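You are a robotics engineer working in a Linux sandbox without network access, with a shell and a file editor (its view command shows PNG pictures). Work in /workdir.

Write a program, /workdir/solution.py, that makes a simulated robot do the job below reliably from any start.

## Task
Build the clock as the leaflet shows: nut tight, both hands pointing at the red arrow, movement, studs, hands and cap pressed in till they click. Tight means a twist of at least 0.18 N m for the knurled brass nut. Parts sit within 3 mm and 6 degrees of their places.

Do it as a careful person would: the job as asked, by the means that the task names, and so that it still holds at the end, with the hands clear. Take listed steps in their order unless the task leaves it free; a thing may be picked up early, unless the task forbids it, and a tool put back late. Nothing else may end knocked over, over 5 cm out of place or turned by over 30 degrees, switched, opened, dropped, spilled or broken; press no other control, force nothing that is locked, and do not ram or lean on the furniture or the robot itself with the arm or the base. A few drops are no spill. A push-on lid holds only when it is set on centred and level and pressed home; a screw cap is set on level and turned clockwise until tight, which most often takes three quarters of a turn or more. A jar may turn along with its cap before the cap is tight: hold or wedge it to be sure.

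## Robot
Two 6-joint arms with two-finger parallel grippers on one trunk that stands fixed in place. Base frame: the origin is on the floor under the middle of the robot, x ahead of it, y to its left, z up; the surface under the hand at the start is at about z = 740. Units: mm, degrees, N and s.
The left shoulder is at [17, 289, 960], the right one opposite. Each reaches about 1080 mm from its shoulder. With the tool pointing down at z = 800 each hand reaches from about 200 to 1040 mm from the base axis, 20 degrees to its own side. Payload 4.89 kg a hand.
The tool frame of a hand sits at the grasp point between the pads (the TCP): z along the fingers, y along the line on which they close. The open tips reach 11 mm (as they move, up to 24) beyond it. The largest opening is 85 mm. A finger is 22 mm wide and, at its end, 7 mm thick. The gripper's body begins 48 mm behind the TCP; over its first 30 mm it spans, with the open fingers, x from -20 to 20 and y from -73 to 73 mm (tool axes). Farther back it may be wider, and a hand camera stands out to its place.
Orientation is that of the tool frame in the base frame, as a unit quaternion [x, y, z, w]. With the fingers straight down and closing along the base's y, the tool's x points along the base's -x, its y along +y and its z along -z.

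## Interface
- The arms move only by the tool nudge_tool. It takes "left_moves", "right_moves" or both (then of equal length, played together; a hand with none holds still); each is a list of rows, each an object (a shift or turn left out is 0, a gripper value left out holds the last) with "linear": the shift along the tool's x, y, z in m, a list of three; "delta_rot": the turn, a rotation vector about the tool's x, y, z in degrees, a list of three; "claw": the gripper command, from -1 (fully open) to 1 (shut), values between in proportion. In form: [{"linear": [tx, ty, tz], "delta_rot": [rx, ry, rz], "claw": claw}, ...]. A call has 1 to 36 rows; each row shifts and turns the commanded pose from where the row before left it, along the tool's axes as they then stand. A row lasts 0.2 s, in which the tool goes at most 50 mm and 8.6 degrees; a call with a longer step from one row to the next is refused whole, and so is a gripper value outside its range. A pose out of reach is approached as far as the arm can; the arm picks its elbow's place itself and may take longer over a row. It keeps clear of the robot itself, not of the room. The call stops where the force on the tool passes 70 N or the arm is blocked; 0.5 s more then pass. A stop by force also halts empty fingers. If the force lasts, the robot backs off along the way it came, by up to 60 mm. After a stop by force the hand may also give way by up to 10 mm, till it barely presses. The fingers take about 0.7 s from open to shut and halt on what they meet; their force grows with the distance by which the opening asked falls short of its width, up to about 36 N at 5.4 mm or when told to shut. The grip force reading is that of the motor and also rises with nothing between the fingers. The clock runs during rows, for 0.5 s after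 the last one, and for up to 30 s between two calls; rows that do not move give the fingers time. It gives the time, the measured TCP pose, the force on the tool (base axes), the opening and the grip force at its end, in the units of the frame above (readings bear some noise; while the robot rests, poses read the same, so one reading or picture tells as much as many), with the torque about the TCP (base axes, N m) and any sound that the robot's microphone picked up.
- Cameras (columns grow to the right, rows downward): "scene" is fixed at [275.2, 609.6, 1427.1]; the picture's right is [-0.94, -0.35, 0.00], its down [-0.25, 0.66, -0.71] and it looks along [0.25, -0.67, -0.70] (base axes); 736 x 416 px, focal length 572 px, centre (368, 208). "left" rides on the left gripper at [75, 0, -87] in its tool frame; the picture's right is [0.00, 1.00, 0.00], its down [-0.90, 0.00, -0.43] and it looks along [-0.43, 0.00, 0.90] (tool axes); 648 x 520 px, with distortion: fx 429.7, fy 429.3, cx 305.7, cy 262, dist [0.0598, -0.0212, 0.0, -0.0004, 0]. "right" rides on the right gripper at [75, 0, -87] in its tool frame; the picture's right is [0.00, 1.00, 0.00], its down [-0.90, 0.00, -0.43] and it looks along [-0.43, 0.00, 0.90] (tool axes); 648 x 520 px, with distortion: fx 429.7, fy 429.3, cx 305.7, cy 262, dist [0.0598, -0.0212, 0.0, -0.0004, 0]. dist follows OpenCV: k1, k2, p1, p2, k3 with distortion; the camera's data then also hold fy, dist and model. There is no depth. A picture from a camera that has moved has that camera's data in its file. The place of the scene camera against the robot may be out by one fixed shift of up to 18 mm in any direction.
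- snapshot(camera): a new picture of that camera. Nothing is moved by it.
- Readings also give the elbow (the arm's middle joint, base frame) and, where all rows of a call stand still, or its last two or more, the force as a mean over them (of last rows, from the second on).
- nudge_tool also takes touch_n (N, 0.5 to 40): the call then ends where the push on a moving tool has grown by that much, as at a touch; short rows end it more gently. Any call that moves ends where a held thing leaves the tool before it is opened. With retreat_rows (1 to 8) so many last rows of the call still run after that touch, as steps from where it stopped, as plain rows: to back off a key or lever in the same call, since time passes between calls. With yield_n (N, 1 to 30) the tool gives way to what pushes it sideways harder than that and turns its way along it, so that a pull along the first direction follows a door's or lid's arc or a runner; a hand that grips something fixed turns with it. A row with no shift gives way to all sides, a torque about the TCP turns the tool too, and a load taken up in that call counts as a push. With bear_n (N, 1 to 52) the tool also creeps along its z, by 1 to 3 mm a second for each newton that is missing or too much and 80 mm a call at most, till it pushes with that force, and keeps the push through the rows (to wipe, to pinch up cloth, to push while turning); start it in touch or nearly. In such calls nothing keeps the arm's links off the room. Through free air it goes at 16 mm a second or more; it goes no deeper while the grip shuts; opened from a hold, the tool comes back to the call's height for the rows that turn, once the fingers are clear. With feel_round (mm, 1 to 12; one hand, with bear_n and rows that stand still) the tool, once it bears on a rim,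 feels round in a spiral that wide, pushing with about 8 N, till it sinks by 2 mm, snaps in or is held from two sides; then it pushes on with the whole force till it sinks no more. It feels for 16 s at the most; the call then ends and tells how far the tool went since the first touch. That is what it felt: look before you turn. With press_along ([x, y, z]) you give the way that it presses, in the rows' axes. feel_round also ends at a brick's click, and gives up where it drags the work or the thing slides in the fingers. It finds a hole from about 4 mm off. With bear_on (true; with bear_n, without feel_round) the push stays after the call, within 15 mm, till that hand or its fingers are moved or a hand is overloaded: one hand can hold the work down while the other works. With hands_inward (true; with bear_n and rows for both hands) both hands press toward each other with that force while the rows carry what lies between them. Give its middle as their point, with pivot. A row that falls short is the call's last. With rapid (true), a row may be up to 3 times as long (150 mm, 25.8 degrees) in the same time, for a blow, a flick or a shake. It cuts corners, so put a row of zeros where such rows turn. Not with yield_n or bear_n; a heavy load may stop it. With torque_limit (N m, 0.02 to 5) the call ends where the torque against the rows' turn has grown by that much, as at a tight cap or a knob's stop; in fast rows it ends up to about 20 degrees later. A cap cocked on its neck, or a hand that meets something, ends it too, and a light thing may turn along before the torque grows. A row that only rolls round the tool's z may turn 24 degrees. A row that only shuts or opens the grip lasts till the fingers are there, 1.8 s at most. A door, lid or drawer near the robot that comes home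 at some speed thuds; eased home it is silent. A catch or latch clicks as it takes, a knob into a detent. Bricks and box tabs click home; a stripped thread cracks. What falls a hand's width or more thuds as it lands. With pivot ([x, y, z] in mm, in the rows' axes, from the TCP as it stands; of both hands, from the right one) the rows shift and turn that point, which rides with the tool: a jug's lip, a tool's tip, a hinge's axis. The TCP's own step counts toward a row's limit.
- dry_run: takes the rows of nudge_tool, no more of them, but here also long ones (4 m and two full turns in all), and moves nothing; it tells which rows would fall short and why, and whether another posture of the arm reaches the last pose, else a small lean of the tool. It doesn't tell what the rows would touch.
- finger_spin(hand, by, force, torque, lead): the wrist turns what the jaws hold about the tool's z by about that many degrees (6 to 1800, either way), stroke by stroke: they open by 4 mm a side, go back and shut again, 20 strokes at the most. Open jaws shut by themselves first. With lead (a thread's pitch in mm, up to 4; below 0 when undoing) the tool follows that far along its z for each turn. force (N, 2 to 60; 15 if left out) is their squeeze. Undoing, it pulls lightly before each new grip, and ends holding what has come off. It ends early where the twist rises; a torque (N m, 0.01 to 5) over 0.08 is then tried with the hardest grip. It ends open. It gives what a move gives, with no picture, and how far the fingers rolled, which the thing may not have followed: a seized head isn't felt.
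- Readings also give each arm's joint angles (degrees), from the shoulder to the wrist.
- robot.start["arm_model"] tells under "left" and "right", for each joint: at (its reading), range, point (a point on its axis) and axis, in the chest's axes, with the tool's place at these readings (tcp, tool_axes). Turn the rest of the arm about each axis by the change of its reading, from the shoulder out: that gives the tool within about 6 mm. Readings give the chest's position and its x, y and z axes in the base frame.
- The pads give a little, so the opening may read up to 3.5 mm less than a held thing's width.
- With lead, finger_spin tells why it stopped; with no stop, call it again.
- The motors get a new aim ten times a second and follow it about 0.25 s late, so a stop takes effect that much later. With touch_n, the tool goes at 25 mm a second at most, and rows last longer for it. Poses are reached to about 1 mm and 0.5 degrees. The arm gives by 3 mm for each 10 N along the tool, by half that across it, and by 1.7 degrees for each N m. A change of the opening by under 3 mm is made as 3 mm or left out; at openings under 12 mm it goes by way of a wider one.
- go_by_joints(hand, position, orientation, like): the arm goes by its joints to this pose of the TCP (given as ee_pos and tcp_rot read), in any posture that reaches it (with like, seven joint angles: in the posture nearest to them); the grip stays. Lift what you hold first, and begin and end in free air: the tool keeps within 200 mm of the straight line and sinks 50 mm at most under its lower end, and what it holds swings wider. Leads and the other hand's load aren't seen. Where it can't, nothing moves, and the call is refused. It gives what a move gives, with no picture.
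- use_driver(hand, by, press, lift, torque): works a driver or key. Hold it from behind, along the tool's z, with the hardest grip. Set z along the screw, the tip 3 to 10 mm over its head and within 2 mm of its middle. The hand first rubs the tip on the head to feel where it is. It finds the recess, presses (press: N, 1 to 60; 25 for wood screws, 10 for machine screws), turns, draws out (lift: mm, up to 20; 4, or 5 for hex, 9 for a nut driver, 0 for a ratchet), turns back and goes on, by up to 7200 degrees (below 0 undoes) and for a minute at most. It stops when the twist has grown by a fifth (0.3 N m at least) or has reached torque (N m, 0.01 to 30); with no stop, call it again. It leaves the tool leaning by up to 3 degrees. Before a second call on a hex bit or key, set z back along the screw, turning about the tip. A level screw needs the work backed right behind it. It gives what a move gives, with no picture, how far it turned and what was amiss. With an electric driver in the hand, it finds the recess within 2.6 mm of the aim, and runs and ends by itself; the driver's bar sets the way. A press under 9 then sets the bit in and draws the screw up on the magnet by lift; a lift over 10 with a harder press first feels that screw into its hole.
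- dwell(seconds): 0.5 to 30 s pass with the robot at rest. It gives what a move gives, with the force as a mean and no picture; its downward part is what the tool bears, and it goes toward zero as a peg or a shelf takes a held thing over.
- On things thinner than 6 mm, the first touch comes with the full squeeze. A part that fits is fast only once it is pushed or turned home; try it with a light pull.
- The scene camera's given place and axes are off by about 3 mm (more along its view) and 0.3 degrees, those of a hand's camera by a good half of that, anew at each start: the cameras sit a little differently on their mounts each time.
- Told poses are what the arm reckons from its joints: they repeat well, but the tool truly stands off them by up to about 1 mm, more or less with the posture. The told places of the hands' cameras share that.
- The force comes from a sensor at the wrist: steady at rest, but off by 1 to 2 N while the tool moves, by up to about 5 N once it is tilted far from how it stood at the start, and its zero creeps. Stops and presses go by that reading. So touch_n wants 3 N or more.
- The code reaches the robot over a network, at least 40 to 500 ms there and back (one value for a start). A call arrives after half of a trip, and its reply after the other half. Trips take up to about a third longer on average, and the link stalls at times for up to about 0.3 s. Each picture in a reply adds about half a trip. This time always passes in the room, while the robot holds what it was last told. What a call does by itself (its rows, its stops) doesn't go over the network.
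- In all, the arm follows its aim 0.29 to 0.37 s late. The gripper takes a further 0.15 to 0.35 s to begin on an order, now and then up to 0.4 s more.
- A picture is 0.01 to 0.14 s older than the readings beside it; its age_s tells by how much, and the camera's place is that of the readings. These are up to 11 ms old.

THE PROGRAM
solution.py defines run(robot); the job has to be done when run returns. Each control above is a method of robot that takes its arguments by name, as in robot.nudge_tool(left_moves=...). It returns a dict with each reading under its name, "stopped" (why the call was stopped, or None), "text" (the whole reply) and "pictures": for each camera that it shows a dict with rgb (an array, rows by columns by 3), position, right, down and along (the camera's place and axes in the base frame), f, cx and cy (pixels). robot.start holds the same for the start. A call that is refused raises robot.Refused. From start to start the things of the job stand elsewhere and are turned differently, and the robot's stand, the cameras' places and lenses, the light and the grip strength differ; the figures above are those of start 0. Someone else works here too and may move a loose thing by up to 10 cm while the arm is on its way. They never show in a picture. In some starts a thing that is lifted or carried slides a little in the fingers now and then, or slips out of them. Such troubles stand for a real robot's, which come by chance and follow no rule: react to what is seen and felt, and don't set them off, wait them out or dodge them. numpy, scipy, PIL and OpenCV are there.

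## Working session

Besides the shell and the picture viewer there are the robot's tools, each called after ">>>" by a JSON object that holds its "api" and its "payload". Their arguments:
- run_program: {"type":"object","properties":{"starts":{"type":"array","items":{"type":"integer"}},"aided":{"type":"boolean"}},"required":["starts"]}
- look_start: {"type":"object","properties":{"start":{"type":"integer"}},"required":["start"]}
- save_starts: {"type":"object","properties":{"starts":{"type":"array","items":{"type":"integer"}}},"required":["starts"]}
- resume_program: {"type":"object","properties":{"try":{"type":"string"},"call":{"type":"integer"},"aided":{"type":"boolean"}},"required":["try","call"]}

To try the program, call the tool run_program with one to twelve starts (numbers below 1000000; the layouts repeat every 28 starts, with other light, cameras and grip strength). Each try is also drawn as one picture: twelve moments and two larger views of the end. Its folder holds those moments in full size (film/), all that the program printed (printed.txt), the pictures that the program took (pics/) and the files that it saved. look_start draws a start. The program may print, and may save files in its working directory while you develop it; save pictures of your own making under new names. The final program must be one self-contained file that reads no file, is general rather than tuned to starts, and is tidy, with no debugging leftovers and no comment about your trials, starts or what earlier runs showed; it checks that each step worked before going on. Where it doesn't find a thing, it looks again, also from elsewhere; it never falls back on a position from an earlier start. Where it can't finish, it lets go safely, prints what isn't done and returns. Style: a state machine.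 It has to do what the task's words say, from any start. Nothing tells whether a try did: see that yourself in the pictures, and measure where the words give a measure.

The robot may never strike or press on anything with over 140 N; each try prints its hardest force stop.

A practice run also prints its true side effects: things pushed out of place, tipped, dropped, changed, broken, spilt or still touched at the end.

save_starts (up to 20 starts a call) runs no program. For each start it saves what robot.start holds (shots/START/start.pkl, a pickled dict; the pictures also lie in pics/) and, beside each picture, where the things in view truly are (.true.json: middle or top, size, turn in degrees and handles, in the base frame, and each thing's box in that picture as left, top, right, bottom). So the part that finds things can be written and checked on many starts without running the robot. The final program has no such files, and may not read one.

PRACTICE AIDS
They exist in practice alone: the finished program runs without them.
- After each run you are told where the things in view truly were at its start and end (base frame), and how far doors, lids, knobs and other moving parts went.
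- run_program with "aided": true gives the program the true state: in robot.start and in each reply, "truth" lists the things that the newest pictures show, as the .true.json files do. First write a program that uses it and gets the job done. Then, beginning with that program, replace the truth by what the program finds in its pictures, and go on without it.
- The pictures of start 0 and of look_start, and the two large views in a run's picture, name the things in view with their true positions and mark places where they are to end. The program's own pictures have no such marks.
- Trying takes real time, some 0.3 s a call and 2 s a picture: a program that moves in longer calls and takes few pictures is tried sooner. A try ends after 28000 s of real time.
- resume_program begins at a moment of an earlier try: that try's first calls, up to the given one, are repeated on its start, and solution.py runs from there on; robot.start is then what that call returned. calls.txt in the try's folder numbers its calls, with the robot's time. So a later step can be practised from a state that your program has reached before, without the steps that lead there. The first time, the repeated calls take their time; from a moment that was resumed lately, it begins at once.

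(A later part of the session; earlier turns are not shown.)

```bash
cd /workdir; cat src/e_motion.py src/f_plans.py
```

```text
# ---------------------------------------------------------------- the arms

ROW_SHIFT, ROW_TURN, ROW_ROLL, MOST_ROWS = 46.0, 8.3, 23.5, 36
TRAVEL_HEIGHT = 850


class Trouble(Exception):
    """A step didn't work out; the job goes on from a new look at the table."""


class Arm:
    """Kinematics of one arm, from the model that the robot gives."""

    JOINTS = [0, 1, 3, 4, 5, 6]

    def __init__(self, model, chest):
        self.zero = np.array(model["at"], float)[self.JOINTS]
        self.limits = np.array(model["range"], float)[self.JOINTS] + (6, -6)
        self.limits[2, 0] = 14.0
        self.limits[4] = 18.0, 162.0
        self.points = carry(chest, model["point"])[self.JOINTS]
        self.axes = np.array([unit(chest[:3, :3] @ model["axis"][j]) for j in self.JOINTS])
        tool_x, _, tool_z = np.array(model["tool_axes"], float)
        self.tool = chest @ pose(model["tcp"], frame(tool_z, tool_x))

    def forward(self, angles):
        """The tool's pose, and a point and the axis of each joint."""
        chain, points, axes = np.eye(4), [], []
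        for point, axis, angle in zip(self.points, self.axes, angles - self.zero):
            points.append(carry(chain, point))
            axes.append(chain[:3, :3] @ axis)
            spin = turn(axis, angle)
            chain = chain @ pose(point - spin @ point, spin)
        return chain @ self.tool, np.array(points), np.array(axes)

    def solve(self, goal):
        """Joint angles for the pose, in the posture of the start, or None if it is out of reach."""
        angles = self.zero.copy()
        for whole in (False, True):
            for _ in range(25):
                at, points, axes = self.forward(angles)
                if whole:
                    askew = cv2.Rodrigues(goal[:3, :3] @ at[:3, :3].T)[0].ravel()
                else:
                    askew = np.cross(at[:3, 2], goal[:3, 2])
                error = np.r_[goal[:3, 3] - at[:3, 3], 400 * askew]
                if np.linalg.norm(error) < (0.5 if whole else 10.0):
                    break
                slopes = np.vstack([np.cross(axes, at[:3, 3] - points).T, 400 * axes.T])
                change = np.degrees(np.linalg.solve(slopes.T @ slopes + 200 * np.eye(6), slopes.T @ error))
                angles += change * min(1.0, 25 / np.abs(change).max())
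            else:
                return None
            roll = bearing(at[:3, :3].T @ goal[:3, 0]) * np.sign(axes[5] @ at[:3, 2])
            angles[5] = wrapped(angles[5] + (0 if whole else roll))
        return angles if np.all((angles > self.limits[:, 0]) & (angles < self.limits[:, 1])) else None

    def reaches(self, *goals):
        return all(self.solve(goal) is not None for goal in goals)

    def roll_range(self, angles):
        """How far the tool can roll about its z from these joint angles, back and ahead."""
        return np.sort((self.limits[5] - angles[5]) * np.sign(self.axes[5] @ self.tool[:3, 2])) + (6, -6)

    def outward(self, place):
        """The bearing of a place from the arm's base."""
        return bearing(place - self.points[0])


def claw_for(gap):
    return float(np.clip(1 - 2 * gap / FULL_GAP, -1, 1))


def between(a, b, share):
    spin = turn(turn_vector(a[:3, :3].T @ b[:3, :3]), share)
    return pose(a[:3, 3] + share * (b[:3, 3] - a[:3, 3]), a[:3, :3] @ spin)


def row_count(a, b, shift=ROW_SHIFT):
    """How many rows it takes from one pose to the other, not rounded."""
    return max(np.linalg.norm(b[:3, 3] - a[:3, 3]) / shift,
               np.linalg.norm(turn_vector(a[:3, :3].T @ b[:3, :3])) / ROW_TURN)


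def straight(a, b, shift=ROW_SHIFT):
    n = max(1, int(np.ceil(row_count(a, b, shift))))
    return [between(a, b, (i + 1) / n) for i in range(n)]


def screwed(start, degrees, pitch=0.0):
    """Poses that roll the tool about its z, and advance it along that by the pitch for each turn."""
    n = max(1, int(np.ceil(abs(degrees) / ROW_ROLL)))
    return [start @ pose(angle / 360 * pitch * Z, turn(Z, angle)) for angle in degrees * np.arange(1, n + 1) / n]


class Rig:
    """The robot's hands and cameras. It keeps the pose that each hand was last told to take."""

    def __init__(self, robot):
        self.robot, self.readings = robot, dict(robot.start)
        chest = pose(robot.start["chest position"], np.array(robot.start["chest axes"], float).T)
        self.arms = {hand: Arm(robot.start["arm_model"][hand], chest) for hand in HANDS}
        self.aim = {hand: self.tool(hand) for hand in HANDS}
        self.aim_age = dict.fromkeys(HANDS, 5)
        self.mount = {hand: np.zeros(6) for hand in HANDS}
        self.wood = dict.fromkeys(HANDS)
        self.clicks = 0

    def tool(self, hand):
        return pose(self.readings[hand + "_ee_pos"], Rotation.from_quat(self.readings[hand + "_tcp_rot"]).as_matrix())

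    def angles(self, hand):
        return np.array(self.readings[hand + "_joint angles"], float)[Arm.JOINTS]

    def gap(self, hand):
        return self.readings[hand + "_finger_gap"]

    def twist(self, hand):
        """The torque on the tool about the vertical."""
        return self.readings[hand + "_torque"][2]

    def call(self, control, **arguments):
        try:
            reply = getattr(self.robot, control)(**arguments)
        except self.robot.Refused as refusal:
            raise Trouble(f"{control} was refused: {refusal}") from None
        self.readings.update(reply)
        self.clicks += any(line.startswith("heard") and "snap" in line for line in reply["text"].splitlines())
        return reply

    def snapshot(self, hand):
        picture = self.call("snapshot", camera=hand)["pictures"][hand]
        view = View(picture, hand, self.tool(hand), self.gap(hand), self.wood[hand])
        view.correct(self.mount[hand])
        self.wood[hand] = view.wood
        return view

    def forget_aim(self, hand):
        self.aim[hand], self.aim_age[hand] = self.tool(hand), 1

    def follow(self, paths, gaps=None, **options):
        """Plays lists of poses, a row each, and tells why the call stopped early, if it did."""
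        gaps = gaps or {}
        length = max(map(len, paths.values()))
        for first in range(0, length, MOST_ROWS):
            moves = {}
            for hand, path in paths.items():
                moves[hand + "_moves"] = rows = []
                for i in range(first, min(length, first + MOST_ROWS)):
                    goal = path[min(i, len(path) - 1)]
                    step = inverse(self.aim[hand]) @ goal
                    rows.append({"linear": (step[:3, 3] / 1000).round(7).tolist(),
                                 "delta_rot": turn_vector(step[:3, :3]).round(5).tolist()})
                    self.aim[hand] = goal
                if hand in gaps and first == 0:
                    rows[0]["claw"] = claw_for(gaps[hand])
            stopped = self.call("nudge_tool", **moves, **options)["stopped"]
            for hand in paths:
                self.reconcile(hand, bool(stopped) or "bear_n" in options)
            if stopped:
                return stopped
        return None

    def reconcile(self, hand, lost):
        """After a stop the aim starts anew at the reading, and then settles over the next moves."""
        if lost or row_count(self.aim[hand], self.tool(hand), 25.0) > 0.25:
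            self.forget_aim(hand)
        else:
            self.aim_age[hand] += 1
            self.aim[hand] = between(self.aim[hand], self.tool(hand), 1 / min(self.aim_age[hand], 8))

    def grip(self, hand, gap):
        self.call("nudge_tool", **{hand + "_moves": [{"claw": claw_for(gap)}]})
        return self.gap(hand)

    def slide(self, hand, goal, shift=ROW_SHIFT, gap=None, **options):
        return self.follow({hand: straight(self.aim[hand], goal, shift)},
                           None if gap is None else {hand: gap}, **options)

    def rise(self, hand, height):
        return self.slide(hand, shifted(self.aim[hand], height * Z), 20.0)

    def touch(self, hand, goal, force=5.0):
        """Goes slowly to the goal, or till the tool meets something; tells how far it stays short."""
        self.slide(hand, goal, 5.0, touch_n=force)
        return float((goal[:3, 3] - self.tool(hand)[:3, 3]) @ unit(goal[:3, 2]))

    def bear_down(self, hand, force, **options):
        """Pushes straight down with this force."""
        down = self.aim[hand][:3, :3].T @ -Z
        self.follow({hand: [self.aim[hand]] * 4}, bear_n=force, press_along=down.round(4).tolist(), **options)

    def route(self, hand, goal, height):
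        """A way to the goal in three legs: up to the height, across with the wrist turning evenly, and down."""
        arm, start = self.arms[hand], self.aim[hand]
        above_start = shifted(start, Z * max(0.0, height - start[2, 3]))
        above_goal = shifted(goal, Z * max(0.0, height - goal[2, 3]))
        first, last = self.angles(hand), arm.solve(goal)
        if last is None:
            raise Trouble(f"the {hand} hand can't reach {goal[:3, 3].round()}")
        askew = [inverse(arm.forward(q)[0]) @ at for q, at in ((first, start), (last, goal))]
        n = max(1, int(np.ceil(max(row_count(above_start, above_goal), np.abs(last - first)[3:].max() / 12))))
        while True:
            across = [pose(between(above_start, above_goal, t)[:3, 3],
                           (arm.forward(first + t * (last - first))[0] @ between(*askew, t))[:3, :3])
                      for t in np.arange(1, n + 1) / n]
            longest = max(row_count(a, b) for a, b in zip([above_start] + across, across))
            if longest < 1.02:
                break
            n = max(n + 1, int(n * longest))
        up = straight(start, above_start) + [above_start] if height > start[2, 3] + 1 else []
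        down = [above_goal] + straight(above_goal, goal) if height > goal[2, 3] + 1 else []
        return up, across, down

    def safe_route(self, hand, goal, solids, load):
        """The lowest way to the goal on which the gripper and its load keep off the solids."""
        points = np.vstack([gripper_points(round(self.gap(hand))), load])
        far = level_distance(self.aim[hand][:3, 3], goal[:3, 3]) > 130
        for height in range(TRAVEL_HEIGHT if far else TRAVEL_HEIGHT - 50, 1060, 25):
            up, across, down = self.route(hand, goal, height)
            start = up[-1] if up else self.aim[hand]
            swept = [between(a, b, share) for a, b in zip([start] + across, across) for share in (0.33, 0.67, 1)]
            if all(clearance(carry(at, points), solids, 12.0) > 11 for at in swept):
                break
        return up + across + down

    def travel(self, goals, solids=(), loads=None, gaps=None):
        """Takes one hand or both to poses in free air. Loads are points in tool axes."""
        for _ in range(2):
            stopped = self.follow({hand: self.safe_route(hand, goal, solids, (loads or {}).get(hand, [0 * Z]))
                                   for hand, goal in goals.items()}, gaps)
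            if all(row_count(self.tool(hand), goal, 12.0) < 0.3 for hand, goal in goals.items()):
                return
            if stopped:
                raise Trouble(f"a move was stopped: {stopped.split(';')[0]}")
        raise Trouble("a hand didn't get to its place")


# ---------------------------------------------------------------- grasps and other plans

PITCHES = (0, 10, -10, 20, -20)
HOVER, STAND_OFF = 32.0, 45.0


class Use(Enum):
    SET_IN = auto()
    PASS_ON = auto()
    SET_ASIDE = auto()


@dataclass
class Grasp:
    use: Use
    tool: np.ndarray
    width: float
    cost: float
    opening: float = 0.0
    hand: str = None
    part: Part = None


def tool_at(tips, approach, closing, width):
    """The tool's pose when its finger tips hold this width on either side of a point."""
    return pose(tips - approach * tip_reach(width), np.column_stack([np.cross(closing, approach), closing, approach]))


def tool_on_top(part, closing, pitch, level, width, corner=7.0):
    """The tool along the part's axis, or pitched with the tips' low corner so far beside it, down to a level."""
    approach = turn(closing, pitch) @ -part.axis
    across = np.cross(closing, approach)
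    low = -np.sign(across @ part.axis) * across if pitch else 0 * X
    tips = carry(part.pose, level * Z) + corner * (low - (low @ part.axis) * part.axis) - FINGER_HALF_WIDTH * low
    return tool_at(tips, approach, closing, width)


def closings(part):
    """The level lines on which the fingers may close on a part."""
    if part.kind in (HOUR, MINUTE):
        return [part.pose[:3, 1], -part.pose[:3, 1]]
    if 15 < part.tilt < 165:
        return [sign * unit(np.cross(part.axis, Z)) for sign in (1, -1)]
    return list(carry(pose(axes=part.pose[:3, :3]), [heading(a) for a in range(0, 360, 15)]))


def span(points, line):
    """The middle and the width of the points along a line."""
    along = points @ line
    return (along.max() + along.min()) / 2, along.max() - along.min()


def setting_grasps(part):
    """Grasps from the part's top, with which it can go straight into the clock."""
    kind = part.kind
    pitches = (0,) if kind in (WASHER, NUT) else PITCHES if part.tilt < 15 else PITCHES + (30, -30)
    for closing, pitch, (rank, level) in itertools.product(closings(part), pitches, enumerate(kind.tips)):
        tool = tool_on_top(part, closing, pitch, level, kind.width)
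        if angle_between(tool[:3, 2], -Z) < 34:
            for offset in (0,) if pitch else (0, 4, -4):
                cost = 0.3 * abs(pitch) + 0.6 * abs(offset) + 8 * rank
                yield Grasp(Use.SET_IN, tool @ pose(offset * X), kind.width, cost)


def passing_grasps(part):
    """Grasps by the foot of a part that lies or stands on its head, which leave its top to the other hand."""
    kind = part.kind
    if kind.handle is None:
        return
    if abs(part.tilt - 90) < 15:
        closing = unit(np.cross(Z, part.axis))
        approach = np.cross(closing, part.axis)
        width = kind.pin or span(part.pieces[0], closing)[1]
        depth = part.middle[2] - part.points[:, 2].min() - 1.5
        for share in (1.0, 0.7):
            tips = carry(part.pose, (kind.handle - FINGER_HALF_WIDTH) * Z) + share * depth * approach
            yield Grasp(Use.PASS_ON, tool_at(tips, approach, closing, width), width, 18 - 3 * share)
    elif part.tilt > 165:
        width = kind.pin or kind.width
        for closing, offset in itertools.product(closings(part), (0, 5, -5)):
            tool = tool_at(carry(part.pose, kind.handle * Z), part.axis, closing, width)
            yield Grasp(Use.PASS_ON, tool @ pose(offset * X), width, 15 + 0.4 * abs(offset))


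def shifting_grasps(part):
    """Grasps from straight above, good only for putting the part down elsewhere."""
    lines = [(unit(closing * (1, 1, 0)), part.pieces[0]) for closing in closings(part)]
    if abs(part.tilt - 90) < 15 and part.kind is not MOVEMENT:
        lines += [(sign * unit(part.axis * (1, 1, 0)), part.points) for sign in (1, -1)]
    for (closing, points), offset, rise in itertools.product(lines, (0, 4, -4, 8, -8), (1.5, 4.0)):
        centre, width = span(points, closing)
        tips = part.middle + closing * (centre - part.middle @ closing)
        tips[2] = part.pieces[0][:, 2].min() + rise
        if tips[2] < part.middle[2] - 1:
            tool = tool_at(tips, -Z, closing, width) @ pose(offset * X)
            yield Grasp(Use.SET_ASIDE, tool, width, 40 + 0.5 * abs(offset) + rise + 2 * (len(points) > len(part.pieces[0])))


def room(tool, gaps, solids):
    """The least room beside the fingers at these openings, or -1 if they touch something."""
    points = carry(tool, np.vstack([gripper_points(round(gap)) for gap in gaps]))
    return clearance(points + 5 * Z, solids, 5.0) if clearance(points, solids, 1.0) > 0.45 else -1.0


def held_by(tool, part):
    """The part in tool axes, as the pads centre and square it."""
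    held = Part(part.kind, inverse(tool) @ part.pose)
    if abs(held.axis[1]) > 0.5:
        return held
    axes = frame(held.axis * (1, 0, 1), held.pose[:3, 0])
    return Part(part.kind, pose(held.middle * (1, 0, 1) - axes[:, 2] * part.kind.middle, axes))


def seating(step, dial, held, tool):
    """The pose nearest to the tool's that has the held part in its seat."""
    seat = step.seat(dial)
    if not step.kind.keyed:
        seat = pose(seat[:3, 3], frame(Z, (tool @ held.pose)[:3, 0]))
    return seat @ inverse(held.pose)


class Planner:
    """Works out poses for the hands from what is known of the table."""

    def __init__(self, rig, bench):
        self.rig, self.bench = rig, bench

    def awkwardness(self, hand, tool):
        """Grows with the wrist's turn from where it is and from the middle of its range."""
        outward = heading(self.rig.arms[hand].outward(tool[:3, 3]))
        return (angle_between(tool[:3, 0], self.rig.aim[hand][:3, 0]) + angle_between(tool[:3, 0], -outward)) / 120

    def best(self, hand, options, rise):
        """Of (cost, tool) options, the cheapest that the hand reaches, there and so much higher."""
        for _, tool in sorted(options, key=lambda option: option[0] + self.awkwardness(hand, option[1])):
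            if self.rig.arms[hand].reaches(tool, shifted(tool, rise * Z)):
                return tool
        return None

    def viewpoint(self, hand, point, slant, height, without=()):
        """A pose from which the camera looks down on the point at this slant, with little in between."""
        solids, options = self.bench.solids(without), []
        near = point + block((-6, 6), (-6, 6), (-4, 2))
        for yaw in range(0, 360, 20):
            eye = point + height * (Z - np.tan(np.radians(slant)) * heading(yaw))
            tool = pose(eye - tool_axes(yaw) @ CAMERA_PLACE, tool_axes(yaw))
            if clearance(carry(tool, gripper_points(FULL_GAP)), solids, 15.0) >= 15:
                hidden = np.any([solid.crossed(eye, near) for solid in solids
                                 if solid.clearance(near, 50.0) < 50] + [near[:, 0] < 0], axis=0)
                options.append((5 * hidden.mean(), tool))
        return self.best(hand, options, 20.0)

    def seat(self, hand, step, held, gaps=()):
        """The tool's pose with the held part in its seat; with gaps, one that leaves the fingers room."""
        solids, options = self.bench.solids() if gaps else [], []
        for spin in (0,) if step.kind.keyed else range(0, 360, 15):
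            tool = step.seat(self.bench.dial) @ pose(axes=turn(Z, spin)) @ inverse(held.pose)
            spare = clearance(carry(shifted(tool, 8 * Z), gripper_points(round(max(gaps)))), solids, 7.0) if gaps else 7
            options.append((7 - spare, tool))
        return self.best(hand, options, 65.0)

    def taking(self, hand, step, part, giver):
        """How the hand takes a part by its top from the giver's tool, so that it can set it in."""
        kind, across = part.kind, unit(np.cross(part.axis, giver[:3, 1]))
        for pitch in PITCHES:
            options = []
            for roll in (0, 180) + ((25, -25, 155, -155) if kind.keyed else ()):
                tool = tool_on_top(part, turn(part.axis, roll) @ across, pitch,
                                   max(kind.tips[0], kind.handle + 3.5), kind.width)
                angles = self.rig.arms[hand].solve(tool)
                if angles is not None and self.rig.arms[hand].reaches(shifted(tool, STAND_OFF * part.axis)):
                    options.append((abs(angles[5]) + 60 * bool(roll % 180), tool))
            for _, tool in sorted(options, key=lambda option: option[0]):
                if self.seat(hand, step, held_by(tool, part)) is not None:
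                    return tool
        return None

    def meeting(self, hand, step, held):
        """The poses of the giving and the taking tool: in a V for a lying part, else face to face."""
        side = SIDE[hand]
        if abs(held.axis[2]) < 0.5:
            place, axes = np.array([520.0, 0.0, 860.0]), frame(-side * Y - Z, side * Y - Z)
        else:
            place, axes = np.array([520.0, -40 * side, 915.0]), frame(heading(-40 * side) - 0.18 * Z, Z)
        giver = pose(place - axes @ held.middle, axes)
        taker = self.taking(OTHER[hand], step, Part(held.kind, giver @ held.pose), giver)
        return None if taker is None else (giver, taker)

    def grasp(self, hand, step, part):
        """The best grasp on a loose part for this step; on a part of another kind, one for setting it aside."""
        solids = [solid for solid in self.bench.solids([part]) if solid.clearance(part.points, 140.0) < 140]
        grasps = list(shifting_grasps(part))
        if step.kind is part.kind:
            grasps += list(setting_grasps(part)) + list(passing_grasps(part))
        for grasp in grasps:
            grasp.cost += self.awkwardness(hand, grasp.tool)
        best, leads_on = None, {}
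        for grasp in sorted(grasps, key=lambda grasp: grasp.cost):
            if best is not None and grasp.cost >= best.cost:
                break
            widest = max(grasp.width, part.kind.width - 5 if grasp.use is Use.PASS_ON and part.tilt < 165 else 0)
            spare, margin = max((min(room(grasp.tool, (widest + 2 * margin, grasp.width), solids), margin), margin)
                                for margin in (5.0, 3.5, 2.0))
            grasp.opening = widest + 2 * margin
            grasp.cost += 0.3 * (5 - spare) ** 2 + 30 * max(0.0, 1.5 - spare)
            if spare < 0.5 or best is not None and grasp.cost >= best.cost:
                continue
            held = held_by(grasp.tool, part)
            key = (grasp.use, *held.pose[:3, (0, 2) if part.kind.keyed else (2,)].round(2).ravel())
            if leads_on.get(key, True) and self.rig.arms[hand].reaches(grasp.tool, shifted(grasp.tool, 60 * Z)):
                if key not in leads_on and grasp.use is not Use.SET_ASIDE:
                    follow_up = self.seat if grasp.use is Use.SET_IN else self.meeting
                    leads_on[key] = follow_up(hand, step, held) is not None
                if leads_on.get(key, True):
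                    best, grasp.hand, grasp.part = grasp, hand, part
        return best

    def fetching(self, step, part):
        """The best grasp of either hand on the part."""
        near = "left" if part.middle[1] > 0 else "right"
        grasps = [self.grasp(near, step, part)]
        if grasps[0] is None or grasps[0].cost > (20 if grasps[0].use is Use.PASS_ON else 8):
            grasps.append(self.grasp(OTHER[near], step, part))
        return min(filter(None, grasps), key=lambda grasp: grasp.cost + 4 * (grasp.hand != near), default=None)

    def errand(self, step):
        """The grasp on the part to go for next: one for the step, or one that is in the way."""
        bench = self.bench
        wanted = sorted((part for part in bench.loose if part.kind is step.kind),
                        key=lambda part: (part.tilt > 15, level_distance(part.middle, bench.dial[:3, 3])))
        grasps = []
        for part in list(filter(bench.on_dial, bench.loose)) or map(bench.topmost, wanted):
            grasps.append(self.fetching(step, part))
            if grasps[-1] is not None and grasps[-1].use is not Use.SET_ASIDE and grasps[-1].cost < 35:
                return grasps[-1]
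        if not any(grasps):
            grasps = [self.fetching(step, other) for other in bench.loose for part in wanted
                      if other is not part and level_distance(other.middle, part.middle) < other.kind.size + 35]
        return min(filter(None, grasps), key=lambda grasp: grasp.cost, default=None)

    def pressing(self, step):
        """The hand and the tool's pose at which the finger tips rest on top of the step's part in its seat."""
        part = Part(step.kind, step.seat(self.bench.dial))
        for pitch, hand in itertools.product(PITCHES, HANDS if part.middle[1] > 0 else HANDS[::-1]):
            tools = [tool_on_top(part, closing, pitch, step.kind.top, step.kind.straddle, 0.0) for closing in closings(part)]
            tool = self.best(hand, [(0.0, tool) for tool in tools], 50.0)
            if tool is not None:
                return hand, tool
        raise Trouble("no hand reaches its seat")

    def free_spot(self, hand, held):
        """The tool's pose that sets the held part on bare table, clear of all else and in reach of both hands."""
        solids, start = self.bench.solids(), self.rig.aim[hand][:3, 3]
        places = sorted(block(range(400, 801, 20), range(-340, 341, 20), (TABLE,)),
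                        key=lambda place: level_distance(place, start) + 0.5 * level_distance(place, (560, 0)))
        for spare, place in itertools.product((45.0, 28.0), places):
            radius = held.kind.size + spare
            if all(solid.clearance(place[None], radius) >= radius for solid in solids) and self.bench.is_bare(place, radius):
                options, outward = [], heading(self.rig.arms[hand].outward(place))
                for yaw in range(0, 360, 15):
                    axes = tool_axes(yaw)
                    part = Part(held.kind, pose(axes=axes) @ held.pose)
                    lowest = min(part.points[:, 2].min(), -tip_reach(self.rig.gap(hand)))
                    way = 1 if part.tilt > 75 else -1
                    options.append((-4 * way * part.axis @ outward,
                                    pose(place - part.middle * (1, 1, 0) - lowest * Z, axes)))
                tool = self.best(hand, options, 60.0)
                if tool is not None:
                    return tool
        raise Trouble("there is no free spot on the table")
```

```bash
cd /workdir; cat src/g_job.py src/z_dev.py; cat exp/trace.py exp/few.py; cat nt.sh cl.py show.py plan.py ed.py
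```

```text
# ---------------------------------------------------------------- the job

PARK = {hand: pose((430.0, SIDE[hand] * 430.0, 1000.0), tool_axes(0)) for hand in HANDS}
THREAD_PITCH, TIGHT, AIMED_TWIST = 1.5, 0.18, 0.27
PUSH = 30.0
TRIES_PER_STEP = 20


class State(Enum):
    SURVEY = auto()
    CALIBRATE = auto()
    CHOOSE = auto()
    LOOK = auto()
    PICK = auto()
    HAND_OVER = auto()
    SET_ASIDE = auto()
    SET_IN = auto()
    TIGHTEN = auto()
    CHECK = auto()
    PRESS = auto()
    INSPECT = auto()
    RECOVER = auto()
    FINISH = auto()
    DONE = auto()


class Job:
    """The state machine. Each state has a method of its name, which returns the next state."""

    def __init__(self, robot):
        self.rig, self.bench = Rig(robot), Bench()
        self.planner = Planner(self.rig, self.bench)
        self.uncalibrated = list(HANDS)
        self.surveys, self.tries = 0, dict.fromkeys(LEAFLET + [None], 0)
        self.views, self.grasp = [], None
        self.hand, self.held, self.held_width = HANDS[0], None, 0.0
        self.unchecked, self.clicked = False, False
        self.faults = []

    def run(self):
        state = State.SURVEY
        while state is not State.DONE:
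            if state in (State.CHOOSE, State.RECOVER):
                self.tries[self.step] += 1
                state = state if self.tries[self.step] <= TRIES_PER_STEP else State.FINISH
            try:
                state = getattr(self, state.name.lower())()
            except Trouble as trouble:
                print(f"{self.step or 'inspection'}: {trouble}")
                state = State.DONE if state is State.FINISH else State.RECOVER

    @property
    def step(self):
        return next((step for step in LEAFLET if step not in self.bench.done), None)

    # ------------------------------------------------------------ finding things

    def survey(self):
        """Both hands look over their halves of the table, from other places each time."""
        beside = (230.0, 170.0, 310.0)[self.surveys % 3]
        self.surveys += 1
        self.views = []
        for x, lean in ((430.0, -12.0), (580.0, -12.0), (720.0, -5.0)):
            axes = tool_axes(0, lean)
            self.go({hand: pose((x, SIDE[hand] * beside, 1130.0) - axes @ CAMERA_PLACE, axes) for hand in HANDS},
                    dict.fromkeys(HANDS, FULL_GAP))
            self.views += [self.rig.snapshot(hand) for hand in HANDS]
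        self.go({"right": pose((590.0, 0.0, 1040.0), tool_axes(0, -12))})
        self.views.append(self.rig.snapshot("right"))
        self.find_dial(self.views)
        if self.uncalibrated:
            return State.CALIBRATE
        self.bench.take_stock(self.views)
        return State.CHOOSE

    def calibrate(self):
        """Measures how each hand's camera sits on its mount, from the dial's holes."""
        top = carry(self.bench.dial, DIAL_HEIGHT * Z)
        while self.uncalibrated:
            hand, views = self.uncalibrated[-1], []
            outward = self.rig.arms[hand].outward(top) / 2
            for yaw, lean, distance in ((-45, 0, 250), (0, 18, 230), (45, 0, 250)):
                axes = tool_axes(outward + yaw, lean)
                self.go({hand: pose(top - axes @ (distance * CAMERA_AXIS + CAMERA_PLACE), axes)})
                views.append(self.rig.snapshot(hand))
            self.find_dial(views)
            fix = mount_error(self.bench.dial, views)
            if fix is None:
                raise Trouble(f"the {hand} camera doesn't show the dial's holes well")
            self.rig.mount[self.uncalibrated.pop()] = fix
            self.views += views
        for view in self.views:
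            view.correct(self.rig.mount[view.hand])
        self.find_dial(self.views[-6:])
        self.bench.take_stock(self.views)
        return State.CHOOSE

    def choose(self):
        """Settles which hand goes for which part."""
        if self.step is None:
            return State.INSPECT
        if self.unchecked:
            return State.TIGHTEN if self.step.kind is NUT else State.PRESS
        self.grasp = self.planner.errand(self.step)
        if self.grasp is None:
            raise Trouble("none is in sight that can be grasped")
        self.hand = self.grasp.hand
        return State.LOOK

    def look(self):
        """Takes two close pictures of the part, and plans the grasp anew from them."""
        hand, part = self.hand, self.grasp.part
        self.views = []
        for slant in (42.0, 8.0):
            tool = self.planner.viewpoint(hand, part.middle, slant, 175.0, [part])
            if tool is not None:
                self.go({hand: tool}, {hand: FULL_GAP})
                self.views.append(self.rig.snapshot(hand))
        found = self.bench.look_closer(part, self.views) if self.views else part
        if found is None:
            raise Trouble(f"the {part.kind.name} isn't where it was seen")
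        self.bench.refresh(found, self.views)
        grasp = self.planner.grasp(hand, self.step, found)
        if grasp is None or grasp.cost > self.grasp.cost + 15 or self.bench.topmost(found) is not found:
            return State.CHOOSE
        self.grasp = grasp
        return State.PICK

    # ------------------------------------------------------------ moving parts

    def pick(self):
        """Checks from just above that the part is still there, grasps it and lifts it."""
        hand, grasp, rig = self.hand, self.grasp, self.rig
        self.go({hand: shifted(grasp.tool, STAND_OFF * Z)}, {hand: grasp.opening})
        part = self.bench.adjust(grasp.part, self.views + [rig.snapshot(hand)])
        if part.misfit > GOOD_FIT + 0.1:
            raise Trouble(f"the {part.kind.name} has been moved")
        tool = part.pose @ inverse(grasp.part.pose) @ grasp.tool
        rig.slide(hand, shifted(tool, 30 * Z))
        short = rig.touch(hand, tool)
        if short > 2.5:
            raise Trouble(f"the fingers met something {short:.0f} mm too early")
        if rig.readings["stopped"]:
            rig.rise(hand, 0.8)
        if not -3.6 < rig.grip(hand, 0.0) - grasp.width < 2.5:
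            raise Trouble(f"the fingers closed to {rig.gap(hand):.0f} mm, not to {grasp.width:.0f} mm")
        self.bench.loose.remove(grasp.part)
        self.held, self.held_width = held_by(rig.tool(hand), part), grasp.width
        rig.rise(hand, STAND_OFF)
        self.check_hold()
        return {Use.SET_IN: State.SET_IN, Use.PASS_ON: State.HAND_OVER, Use.SET_ASIDE: State.SET_ASIDE}[grasp.use]

    def hand_over(self):
        """The other hand takes the part by its top, so that it can set it in from above."""
        giver, taker, kind, rig = self.hand, OTHER[self.hand], self.held.kind, self.rig
        meeting = self.planner.meeting(giver, self.step, self.held)
        if meeting is None:
            return State.SET_ASIDE
        giving, taking = meeting
        planned = Part(kind, giving @ self.held.pose)
        self.go({giver: giving, taker: shifted(taking, 110 * planned.axis)}, {taker: kind.width + 16})
        rig.slide(taker, shifted(taking, STAND_OFF * planned.axis))
        self.check_hold()
        part = self.held_part_in(rig.snapshot(taker))
        short = rig.touch(taker, part.pose @ inverse(planned.pose) @ taking, 6.0)
        if short > 2.5 or not -3.6 < rig.grip(taker, 0.0) - kind.width < 2.5:
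            rig.grip(taker, kind.width + 16)
            rig.slide(taker, shifted(taking, 110 * planned.axis))
            raise Trouble("the other hand didn't get hold of it")
        rig.grip(giver, self.held_width + 14)
        self.hand, self.held, self.held_width = taker, held_by(rig.tool(taker), part), kind.width
        rig.slide(taker, shifted(rig.aim[taker], 40 * planned.axis), 20.0)
        rig.follow({hand: straight(rig.aim[hand], rig.aim[hand] @ pose(-45 * Z)) for hand in HANDS})
        self.check_hold()
        return State.SET_IN

    def set_aside(self):
        """Puts the held part down on a free spot, where it is easier to get at."""
        hand, rig = self.hand, self.rig
        tool = self.planner.free_spot(hand, self.held)
        self.go({hand: shifted(tool, 25 * Z)})
        self.check_hold()
        rig.touch(hand, shifted(tool, -4 * Z), 4.0)
        self.bench.loose.append(Part(self.held.kind, rig.tool(hand) @ self.held.pose))
        self.let_go()
        return State.CHOOSE

    def set_in(self):
        """Lowers the held part into its seat, and pushes it home if it is one that clicks."""
        hand, step, rig = self.hand, self.step, self.rig
        for width in (2.0, 3.5, 5.0):
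            seat = self.sight_seat()
            if seat is None:
                return State.SET_ASIDE
            clicks = rig.clicks
            above = shifted(seat, (step.entry + 10) * Z)
            rig.follow({hand: straight(rig.aim[hand], above, 20.0) + [above]})
            goal = shifted(seat, (BUSH_TOP - NUT.seat) * Z if step.kind is NUT else 0 * Z)
            short = rig.touch(hand, shifted(goal, -3 * Z), 4.0) - 3
            if step.kind in (HOUR, MINUTE):
                self.aim_blade()
            if short < step.entry + 5 and (step.kind.clicks or short > 2.5):
                rig.bear_down(hand, PUSH if step.kind.clicks else 9.0, feel_round=width)
            self.clicked = rig.clicks > clicks
            if self.clicked or rig.tool(hand)[2, 3] < goal[2, 3] + 3.5:
                self.unchecked = True
                self.let_go()
                return State.TIGHTEN if step.kind is NUT else State.CHECK
            rig.rise(hand, step.entry + 10)
        raise Trouble("it doesn't go into its seat")

    def tighten(self):
        """Runs the nut down its thread stroke by stroke, and then turns it on while reading the twist."""
        rig = self.rig
        left = self.feel_top()
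        if not -2 < left < BUSH_TOP - NUT.seat + 3:
            self.unchecked = False
            raise Trouble("it isn't on its thread")
        hand = self.hand
        rig.rise(hand, 3.0)
        for _ in range(16):
            ahead = self.take_nut(left)
            before, pushed = rig.tool(hand)[2, 3], rig.aim[hand] @ pose(1.5 * Z)
            stiff = rig.follow({hand: [pushed] * 2 + screwed(pushed, ahead, THREAD_PITCH * (left > 1))}, torque_limit=0.12)
            left -= before - rig.tool(hand)[2, 3]
            if stiff and left > 3.5:
                rig.follow({hand: screwed(rig.aim[hand], rig.arms[hand].roll_range(rig.angles(hand))[0])})
            elif stiff and self.twist_nut() >= TIGHT:
                self.held_width = NUT.width
                self.let_go()
                return State.PRESS
        raise Trouble("it doesn't get tight")

    # ------------------------------------------------------------ checking

    def check(self):
        """A part counts as done where it has clicked, if it is one that clicks, and shows in its seat."""
        step, view = self.step, self.rig.snapshot(self.hand)
        self.locate_dial(view)
        part = self.bench.in_seat(step, [view])
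        if part is None or step.kind.clicks and not self.clicked:
            return State.PRESS
        return self.accept()

    def press(self):
        """Feels with the finger tips how high the part sits, and presses one that clicks home."""
        step, rig = self.step, self.rig
        high = self.feel_top()
        if step.kind.clicks and -2 < high < min(step.entry, 8.0) - 1:
            before = rig.tool(self.hand)[2, 3]
            rig.bear_down(self.hand, PUSH + 5)
            high -= before - rig.tool(self.hand)[2, 3]
        rig.rise(self.hand, 55.0)
        if not -2.5 < high < 1.5:
            self.unchecked = False
            raise Trouble(f"the finger tips find its seat {high:+.0f} mm off its height")
        return self.accept()

    def inspect(self):
        """Looks at the finished clock from two sides; studs or a cap that are missing are set in again."""
        top, views = carry(self.bench.dial, DIAL_HEIGHT * Z), []
        hand = "left" if top[1] > 0 else "right"
        for yaw in (-40, 40):
            axes = tool_axes(self.rig.arms[hand].outward(top) / 2 + yaw)
            self.go({hand: pose(top - axes @ (280 * CAMERA_AXIS + CAMERA_PLACE), axes)}, {hand: FULL_GAP})
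            views.append(self.rig.snapshot(hand))
        self.find_dial(views)
        for step in LEAFLET:
            if step.kind.pin or step.kind is CAP:
                if self.bench.in_seat(step, views) is None:
                    self.bench.done.remove(step)
                    self.unchecked = True
                    return State.CHOOSE
        self.faults = [f"the {step} is {abs(askew):.0f} degrees off the arrow" for step in (Step(HOUR), Step(MINUTE))
                       for askew in [self.bench.askew(step, views)] if abs(askew) > 6]
        return State.FINISH

    def recover(self):
        """Gets the hands clear, puts down what is still held, and starts over from a new survey."""
        self.get_clear()
        return State.SURVEY

    def finish(self):
        """Leaves the hands empty and clear of the clock, and tells what isn't done."""
        missing = [str(step) for step in LEAFLET if step not in self.bench.done] + self.faults
        print("Not done: " + ", ".join(missing) if missing else "The clock is built.")
        self.get_clear()
        self.go(PARK)
        return State.DONE

    # ------------------------------------------------------------ shared moves

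    def go(self, goals, gaps=None):
        """Takes hands to poses through free air; a hand without one gets out of the way."""
        solids = [] if self.bench.dial is None else self.bench.solids()
        loads = {self.hand: self.held.points} if self.held else {}
        idle = {hand: PARK[hand] for hand in HANDS
                if hand not in goals and row_count(self.rig.aim[hand], PARK[hand]) > 0.5}
        self.rig.travel({**goals, **idle}, solids, loads, gaps)

    def get_clear(self):
        rig = self.rig
        if self.held is not None and rig.gap(self.hand) < self.held_width - 4:
            self.held = None
        for hand in HANDS:
            rig.forget_aim(hand)
            if rig.aim[hand][2, 3] < TRAVEL_HEIGHT - 10:
                if self.held is None and rig.readings[hand + "_grasp_force"] > 3:
                    rig.grip(hand, rig.gap(hand) + 8)
                rig.rise(hand, min(60.0, TRAVEL_HEIGHT - rig.aim[hand][2, 3]))
        if self.held is not None:
            self.set_aside()

    def check_hold(self):
        if self.rig.gap(self.hand) < self.held_width - 4:
            self.held = None
            raise Trouble("it slipped out of the fingers")

    def let_go(self):
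        self.rig.grip(self.hand, max(self.rig.gap(self.hand), self.held_width) + 10)
        self.held = None
        self.rig.rise(self.hand, 55.0)

    def accept(self):
        seat = self.step.seat(self.bench.dial)
        self.bench.loose = [part for part in self.bench.loose if np.linalg.norm(part.pose[:3, 3] - seat[:3, 3]) > 6]
        self.bench.done.append(self.step)
        self.unchecked = False
        return State.CHOOSE

    def find_dial(self, views):
        known = self.bench.dial
        dial = find_dial(views, self.bench.filled, bearing(known[:3, 0]) if Step(HOUR) in self.bench.done else None)
        if dial is None:
            raise Trouble("the dial isn't in sight")
        self.bench.dial = dial

    def locate_dial(self, view):
        """Corrects the dial's pose from a close view, and tells whether it shows there."""
        for slack in (3.0, 7.0):
            dial = refine_dial(self.bench.dial, [view], self.bench.filled, slack)
            if dial is not None:
                self.bench.dial = dial
                return True
        return False

    def held_part_in(self, view):
        """The held part where the view shows it, as it may have slid or turned in the fingers."""
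        tool = self.rig.tool(self.hand)
        part = Part(self.held.kind, tool @ self.held.pose)
        fingers = [] if view.hand == self.hand else [carry(tool, piece) for piece in finger_pieces(self.rig.gap(self.hand))]
        return self.bench.fit_held(part, view, tool, fingers)

    def sight_seat(self):
        """From over the seat, measures the dial and the held part; gives the tool's pose for seating it."""
        hand, step, rig = self.hand, self.step, self.rig
        seat = self.planner.seat(hand, step, self.held, (step.kind.width + 10,))
        if seat is None:
            return None
        aside = 45 * seat[:3, 1] * np.sign(-seat[0, 1] or 1) if step.kind in (NUT, MINUTE) else 0 * Z
        for height in (HOVER, HOVER + 60):
            self.go({hand: shifted(seat, (step.entry + height) * Z + aside)})
            self.check_hold()
            view = rig.snapshot(hand)
            if self.locate_dial(view):
                self.held = Part(step.kind, inverse(view.tool) @ self.held_part_in(view).pose)
                return seating(step, self.bench.dial, self.held, seat)
        raise Trouble("the dial isn't where it was")

    def aim_blade(self):
        """Turns a clock hand that touches the spindle till it points at the arrow."""
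        hand, rig = self.hand, self.rig
        part = self.held_part_in(rig.snapshot(hand))
        askew = wrapped(bearing(part.pose[:3, 0]) - bearing(self.bench.dial[:3, 0]))
        if abs(askew) > 1.5:
            rig.slide(hand, moved_by(rig.aim[hand], part.pose[:3, 3], np.r_[0, 0, 0, -askew * Z]))

    def feel_top(self):
        """How far over its proper height the finger tips meet the top of the step's part."""
        step, rig = self.step, self.rig
        self.hand, tool = self.planner.pressing(step)
        self.go({self.hand: shifted(tool, 50 * Z)}, {self.hand: step.kind.straddle})
        before = self.bench.dial
        self.locate_dial(rig.snapshot(self.hand))
        tool = self.bench.dial @ inverse(before) @ tool
        rig.slide(self.hand, shifted(tool, 25 * Z))
        return rig.touch(self.hand, shifted(tool, -4 * Z), 4.0) - 4

    def take_nut(self, left):
        """Winds the open hand back and grips the nut, which has so far left to go; gives the roll ahead."""
        hand, rig = self.hand, self.rig
        rig.grip(hand, NUT.width + 10)
        level = NUT.seat + max(left, 0.0) + 2.5 + tip_reach(NUT.width)
        start = pose(carry(self.bench.dial, level * Z), frame(-Z, rig.aim[hand][:3, 0]))
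        back, ahead = rig.arms[hand].roll_range(rig.angles(hand))
        rig.follow({hand: straight(rig.aim[hand], start, 10.0) + screwed(start, back)})
        if abs(rig.grip(hand, 0.0) - NUT.width) > 3.6:
            raise Trouble("the fingers don't find the nut")
        return ahead - back

    def twist_nut(self):
        """Turns the seated nut on in small steps, bearing down so that the dial holds; gives the greatest twist."""
        hand, rig = self.hand, self.rig
        self.take_nut(0.0)
        zero, greatest = rig.twist(hand), 0.0
        pushed = rig.aim[hand] @ pose(2.5 * Z)
        for angle in range(5, 66, 6):
            rig.follow({hand: [pushed @ pose(axes=turn(Z, angle))] * 3})
            greatest = max(greatest, rig.twist(hand) - zero)
            if greatest >= AIMED_TWIST:
                break
        return greatest


def run(robot):
    Job(robot).run()


# ---- development harness (not part of the final program)
import pickle as _pickle, time as _time
np.set_printoptions(precision=2, suppress=True, linewidth=220)
_RESUME = None


class _Recorder:
    def __init__(self, robot):
        self.robot, self.Refused, self.start, self.n = robot, robot.Refused, robot.start, 0
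        self.file, self.old = open("log.pkl", "wb"), None
        if _RESUME:
            self.old = open("/workdir/runs/%s/log.pkl" % _RESUME[0], "rb")
            self.start = self.replay("start")
        self.store("start", {}, self.start)

    def replay(self, name):
        was, _, reply = _pickle.load(self.old)
        assert was == name, "replay differs at call %d: %s, was %s" % (self.n + 1, name, was)
        reply["pictures"] = {c: dict(p, rgb=cv2.imdecode(p["rgb"], 1)) for c, p in reply["pictures"].items()}
        return reply

    def store(self, name, kw, reply):
        out = dict(reply)
        out["pictures"] = {c: dict(p, rgb=cv2.imencode(".png", p["rgb"])[1]) for c, p in reply.get("pictures", {}).items()}
        _pickle.dump((name, kw, out), self.file); self.file.flush()

    def __getattr__(self, name):
        def call(**kw):
            if _RESUME and self.n < _RESUME[1]:
                reply = self.replay(name)
            else:
                reply = getattr(self.robot, name)(**kw)
            self.n += 1
            self.store(name, kw, reply)
            return reply
        return call


_run = run


def run(robot):
    import traceback
    recorder, out, plain = _Recorder(robot), open("notes.txt", "w"), print
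    def to_file(*a, **k):
        plain(f"[{recorder.n}]", *a, file=out); out.flush()
    globals()["print"] = to_file
    globals()["_recorder"] = recorder
    t = _time.time()
    try:
        _run(recorder)
    except Exception:
        to_file(traceback.format_exc())
        plain("CRASH", traceback.format_exc()[-200:])
    plain("real time %.0f s, cpu %.0f s" % (_time.time() - t, _time.process_time()))


def _trace():
    def short(x):
        if isinstance(x, Part): return '%s(%s t%.0f b%.0f m%.2f)' % (x.kind.name[:4], x.pose[:3, 3].round(1), x.tilt, bearing(x.pose[:3, 0] if x.kind.keyed and x.tilt < 20 else x.axis), x.misfit)
        if isinstance(x, Grasp): return 'G(%s %s c%.0f open%.0f lean%.0f %s)' % (x.hand, x.use.name, x.cost, x.opening, angle_between(x.tool[:3, 2], -Z), short(x.part))
        if isinstance(x, float): return '%.2f' % x
        if isinstance(x, np.ndarray) and x.shape == (4, 4): return '%s b%.1f' % (x[:3, 3].round(1), bearing(x[:3, 0]))
        return str(x)[:100]
    def wrap(cls, name, show):
        f = getattr(cls, name)
        def g(self, *a, **k):
            t = _time.process_time()
            r = f(self, *a, **k)
            s = show(self, r, a, k)
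            if s: print('   ' + name, s, *(['cpu%.0f' % (_time.process_time() - t)] if _time.process_time() - t > 3 else []))
            return r
        setattr(cls, name, g)
    def state(name):
        f = getattr(Job, name)
        def g(self):
            if name != 'choose': print(name.upper(), self.step, 't%.0f' % self.rig.readings['time_s'])
            _pickle.dump(self.rig.mount, open('mount.pkl', 'wb'))
            return f(self)
        setattr(Job, name, g)
    for s in State:
        if s is not State.DONE: state(s.name.lower())
    def true(view, p):
        tr = [x for x in getattr(view, 'truth', None) or [] if np.linalg.norm(np.array(x['centre']) - (p.points.min(0) + p.points.max(0)) / 2) < 14 and p.kind.name.split()[0] in x['name']]
        return ' err%s y%.0f t%.0f' % (((p.points.min(0) + p.points.max(0)) / 2 - tr[0]['centre']).round(1), tr[0]['yaw'], tr[0]['tilt']) if tr else ''
    snap = Rig.snapshot
    def snapshot(self, hand):
        v = snap(self, hand); v.truth = self.readings.get('truth'); return v
    Rig.snapshot = snapshot
    wrap(Planner, 'errand', lambda s, r, a, k: short(r))
    wrap(Bench, 'take_stock', lambda s, r, a, k: 'dial ' + short(s.dial) + ' racks %d rest %s n=%d ' % (len(s.racks), s.rest is not None, len(s.loose)) + ' '.join('%s(%.0f,%.0f,%.0f t%.0f m%.2f)' % (p.kind.name[:3], *p.middle - TABLE * Z, p.tilt, p.misfit) for p in s.loose))
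    wrap(Bench, 'look_closer', lambda s, r, a, k: short(r) + (true(a[1][-1], r) if r else ''))
    wrap(Bench, 'fit_held', lambda s, r, a, k: 'moved %s turn %.1f m%.2f' % ((a[2][:3, :3].T @ (r.pose[:3, 3] - a[0].pose[:3, 3])).round(1), np.linalg.norm(turn_vector(r.pose[:3, :3] @ a[0].pose[:3, :3].T)), r.misfit) + true(a[1], r))
    wrap(Bench, 'fit_seat', lambda s, r, a, k: '%s m%.2f d%.1f turn %.1f' % (a[0], r.misfit, level_distance(r.pose[:3, 3], a[0].seat(s.dial)[:3, 3]), wrapped(bearing(r.pose[:3, 0]) - bearing(s.dial[:3, 0]))))
    wrap(Job, 'locate_dial', lambda s, r, a, k: '%s %s' % (r, short(s.bench.dial)))
    wrap(Job, 'twist_nut', lambda s, r, a, k: short(r))
    wrap(Job, 'take_nut', lambda s, r, a, k: 'left %.1f ahead %.0f z %.1f' % (a[0], r, s.rig.tool(s.hand)[2, 3]))
    wrap(Job, 'feel_top', lambda s, r, a, k: short(r))
    wrap(Rig, 'touch', lambda s, r, a, k: '%.1f %s' % (r, 'stop' if s.readings['stopped'] else ''))
    wrap(Rig, 'grip', lambda s, r, a, k: '%s %.1f %.0fN' % (a[0], r, s.readings[a[0] + '_grasp_force']) if a[1] == 0 else '')
    wrap(Rig, 'bear_down', lambda s, r, a, k: ' | '.join(l.split('; the comm')[0].split(': ', 1)[-1][:60] for l in s.readings['text'].split('\n') if l.startswith(('the ', 'heard', 'stopped'))) + ' z%.1f' % s.tool(a[0])[2, 3])
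    pick = Job.pick
    def p(self):
        print('    ' + short(self.grasp)); return pick(self)
    Job.pick = p
    adj = Bench.adjust
    def adjust(self, part, views):
        r = adj(self, part, views)
        if len(views) == 3: print('   adjust', (r.pose[:3, 3] - part.pose[:3, 3]).round(1), 'm%.2f' % r.misfit)
        return r
    Bench.adjust = adjust


_trace()
TRIES_PER_STEP = 7
#!/bin/bash
# nt.sh run: condensed notes
grep -v "errand\|locate_dial True\| adjust\|LOOK\|     G(\|CHECK\|take_nut" runs/$1/notes.txt | sed 's/it sank and bears again, or is held from two sides/sank/; s/ stud at//; s/ o.clock//; s/  */ /g' | cut -c1-${2:-130}
import sys,numpy as np
from lg import calls
from scipy.spatial.transform import Rotation as R
np.set_printoptions(precision=1,suppress=True,linewidth=200)
run,a,b=sys.argv[1],int(sys.argv[2]),int(sys.argv[3]); hands=sys.argv[4:] or ['left','right']
for i,(n,kw,r) in enumerate(calls('runs/'+run)):
    if a<=i<=b and n!='snapshot':
        o={k:v for k,v in kw.items() if 'moves' not in k}
        for h in hands:
            if h+'_moves' in kw:
                rows=kw[h+'_moves']; s=sum(np.array(x.get('linear',[0,0,0])) for x in rows)*1000; t=sum(np.array(x.get('delta_rot',[0,0,0.])) for x in rows)
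                print(i,h[0],len(rows),'sum',s,t,o,'->',np.array(r[h+'_ee_pos']),'rot',R.from_quat(r[h+'_tcp_rot']).as_euler('zyx',degrees=True),'F',np.array(r[h+'_wrist_force']),'g',r[h+'_finger_gap'],'q',np.array(r[h+'_joint angles'])[4:],str(r['stopped'])[:70])
# show.py run cols scale calls... : pictures of these calls
import sys,cv2
from lg import calls
from mont import mont
L=calls('runs/'+sys.argv[1]); ims=[]
for c in sys.argv[4:]:
    im=cv2.imdecode(list(L[int(c)][2]['pictures'].values())[0]['rgb'],1)[:,:,::-1].copy()
    cv2.putText(im,c,(10,30),0,1,(0,0,255),2); ims.append(im)
mont(ims,int(sys.argv[2]),'v/m.png',float(sys.argv[3]))
from sv import *
class Rob:
    def __init__(s,run): s.start=calls(run)[0][2]
for run in sys.argv[1:]:
    vs=load('runs/'+run); t=time.time()
    b=Bench(); b.dial=find_dial(vs[-6:]); b.take_stock(vs)
    print(run,'t %.1f'%(time.time()-t),' '.join(report(b,int(run.split('start')[1]))))
    rig=Rig(Rob('runs/'+run)); pl=Planner(rig,b)
    for step in LEAFLET:
        for _ in range(3):
            t=time.time(); g=pl.errand(step)
            if g is None: print('  ',step,'NONE'); break
            print('  ',step,g.hand,g.use.name,'c%.0f o%.0f lean%.0f'%(g.cost,g.opening,angle_between(g.tool[:3,2],-Z)),g.part.kind.name,g.part.middle.round(),'t%.0f'%g.part.tilt,'%.1fs'%(time.time()-t),[pl.viewpoint(g.hand,g.part.middle,s,175,[g.part]) is not None for s in (42,8)])
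            b.loose.remove(g.part)
            if g.use is not Use.SET_ASIDE: break
            rig.readings[g.hand+'_finger_gap']=g.width
            held=held_by(g.tool,g.part); tool=pl.free_spot(g.hand,held); b.loose.append(Part(held.kind,tool@held.pose))
        pl.pressing(step)
        b.done.append(step)
def sub(f,a,b):
    f='/workdir/src/'+f if '/' not in f else f
    s=open(f).read(); assert s.count(a)==1,(f,a,s.count(a)); open(f,'w').write(s.replace(a,b))
```

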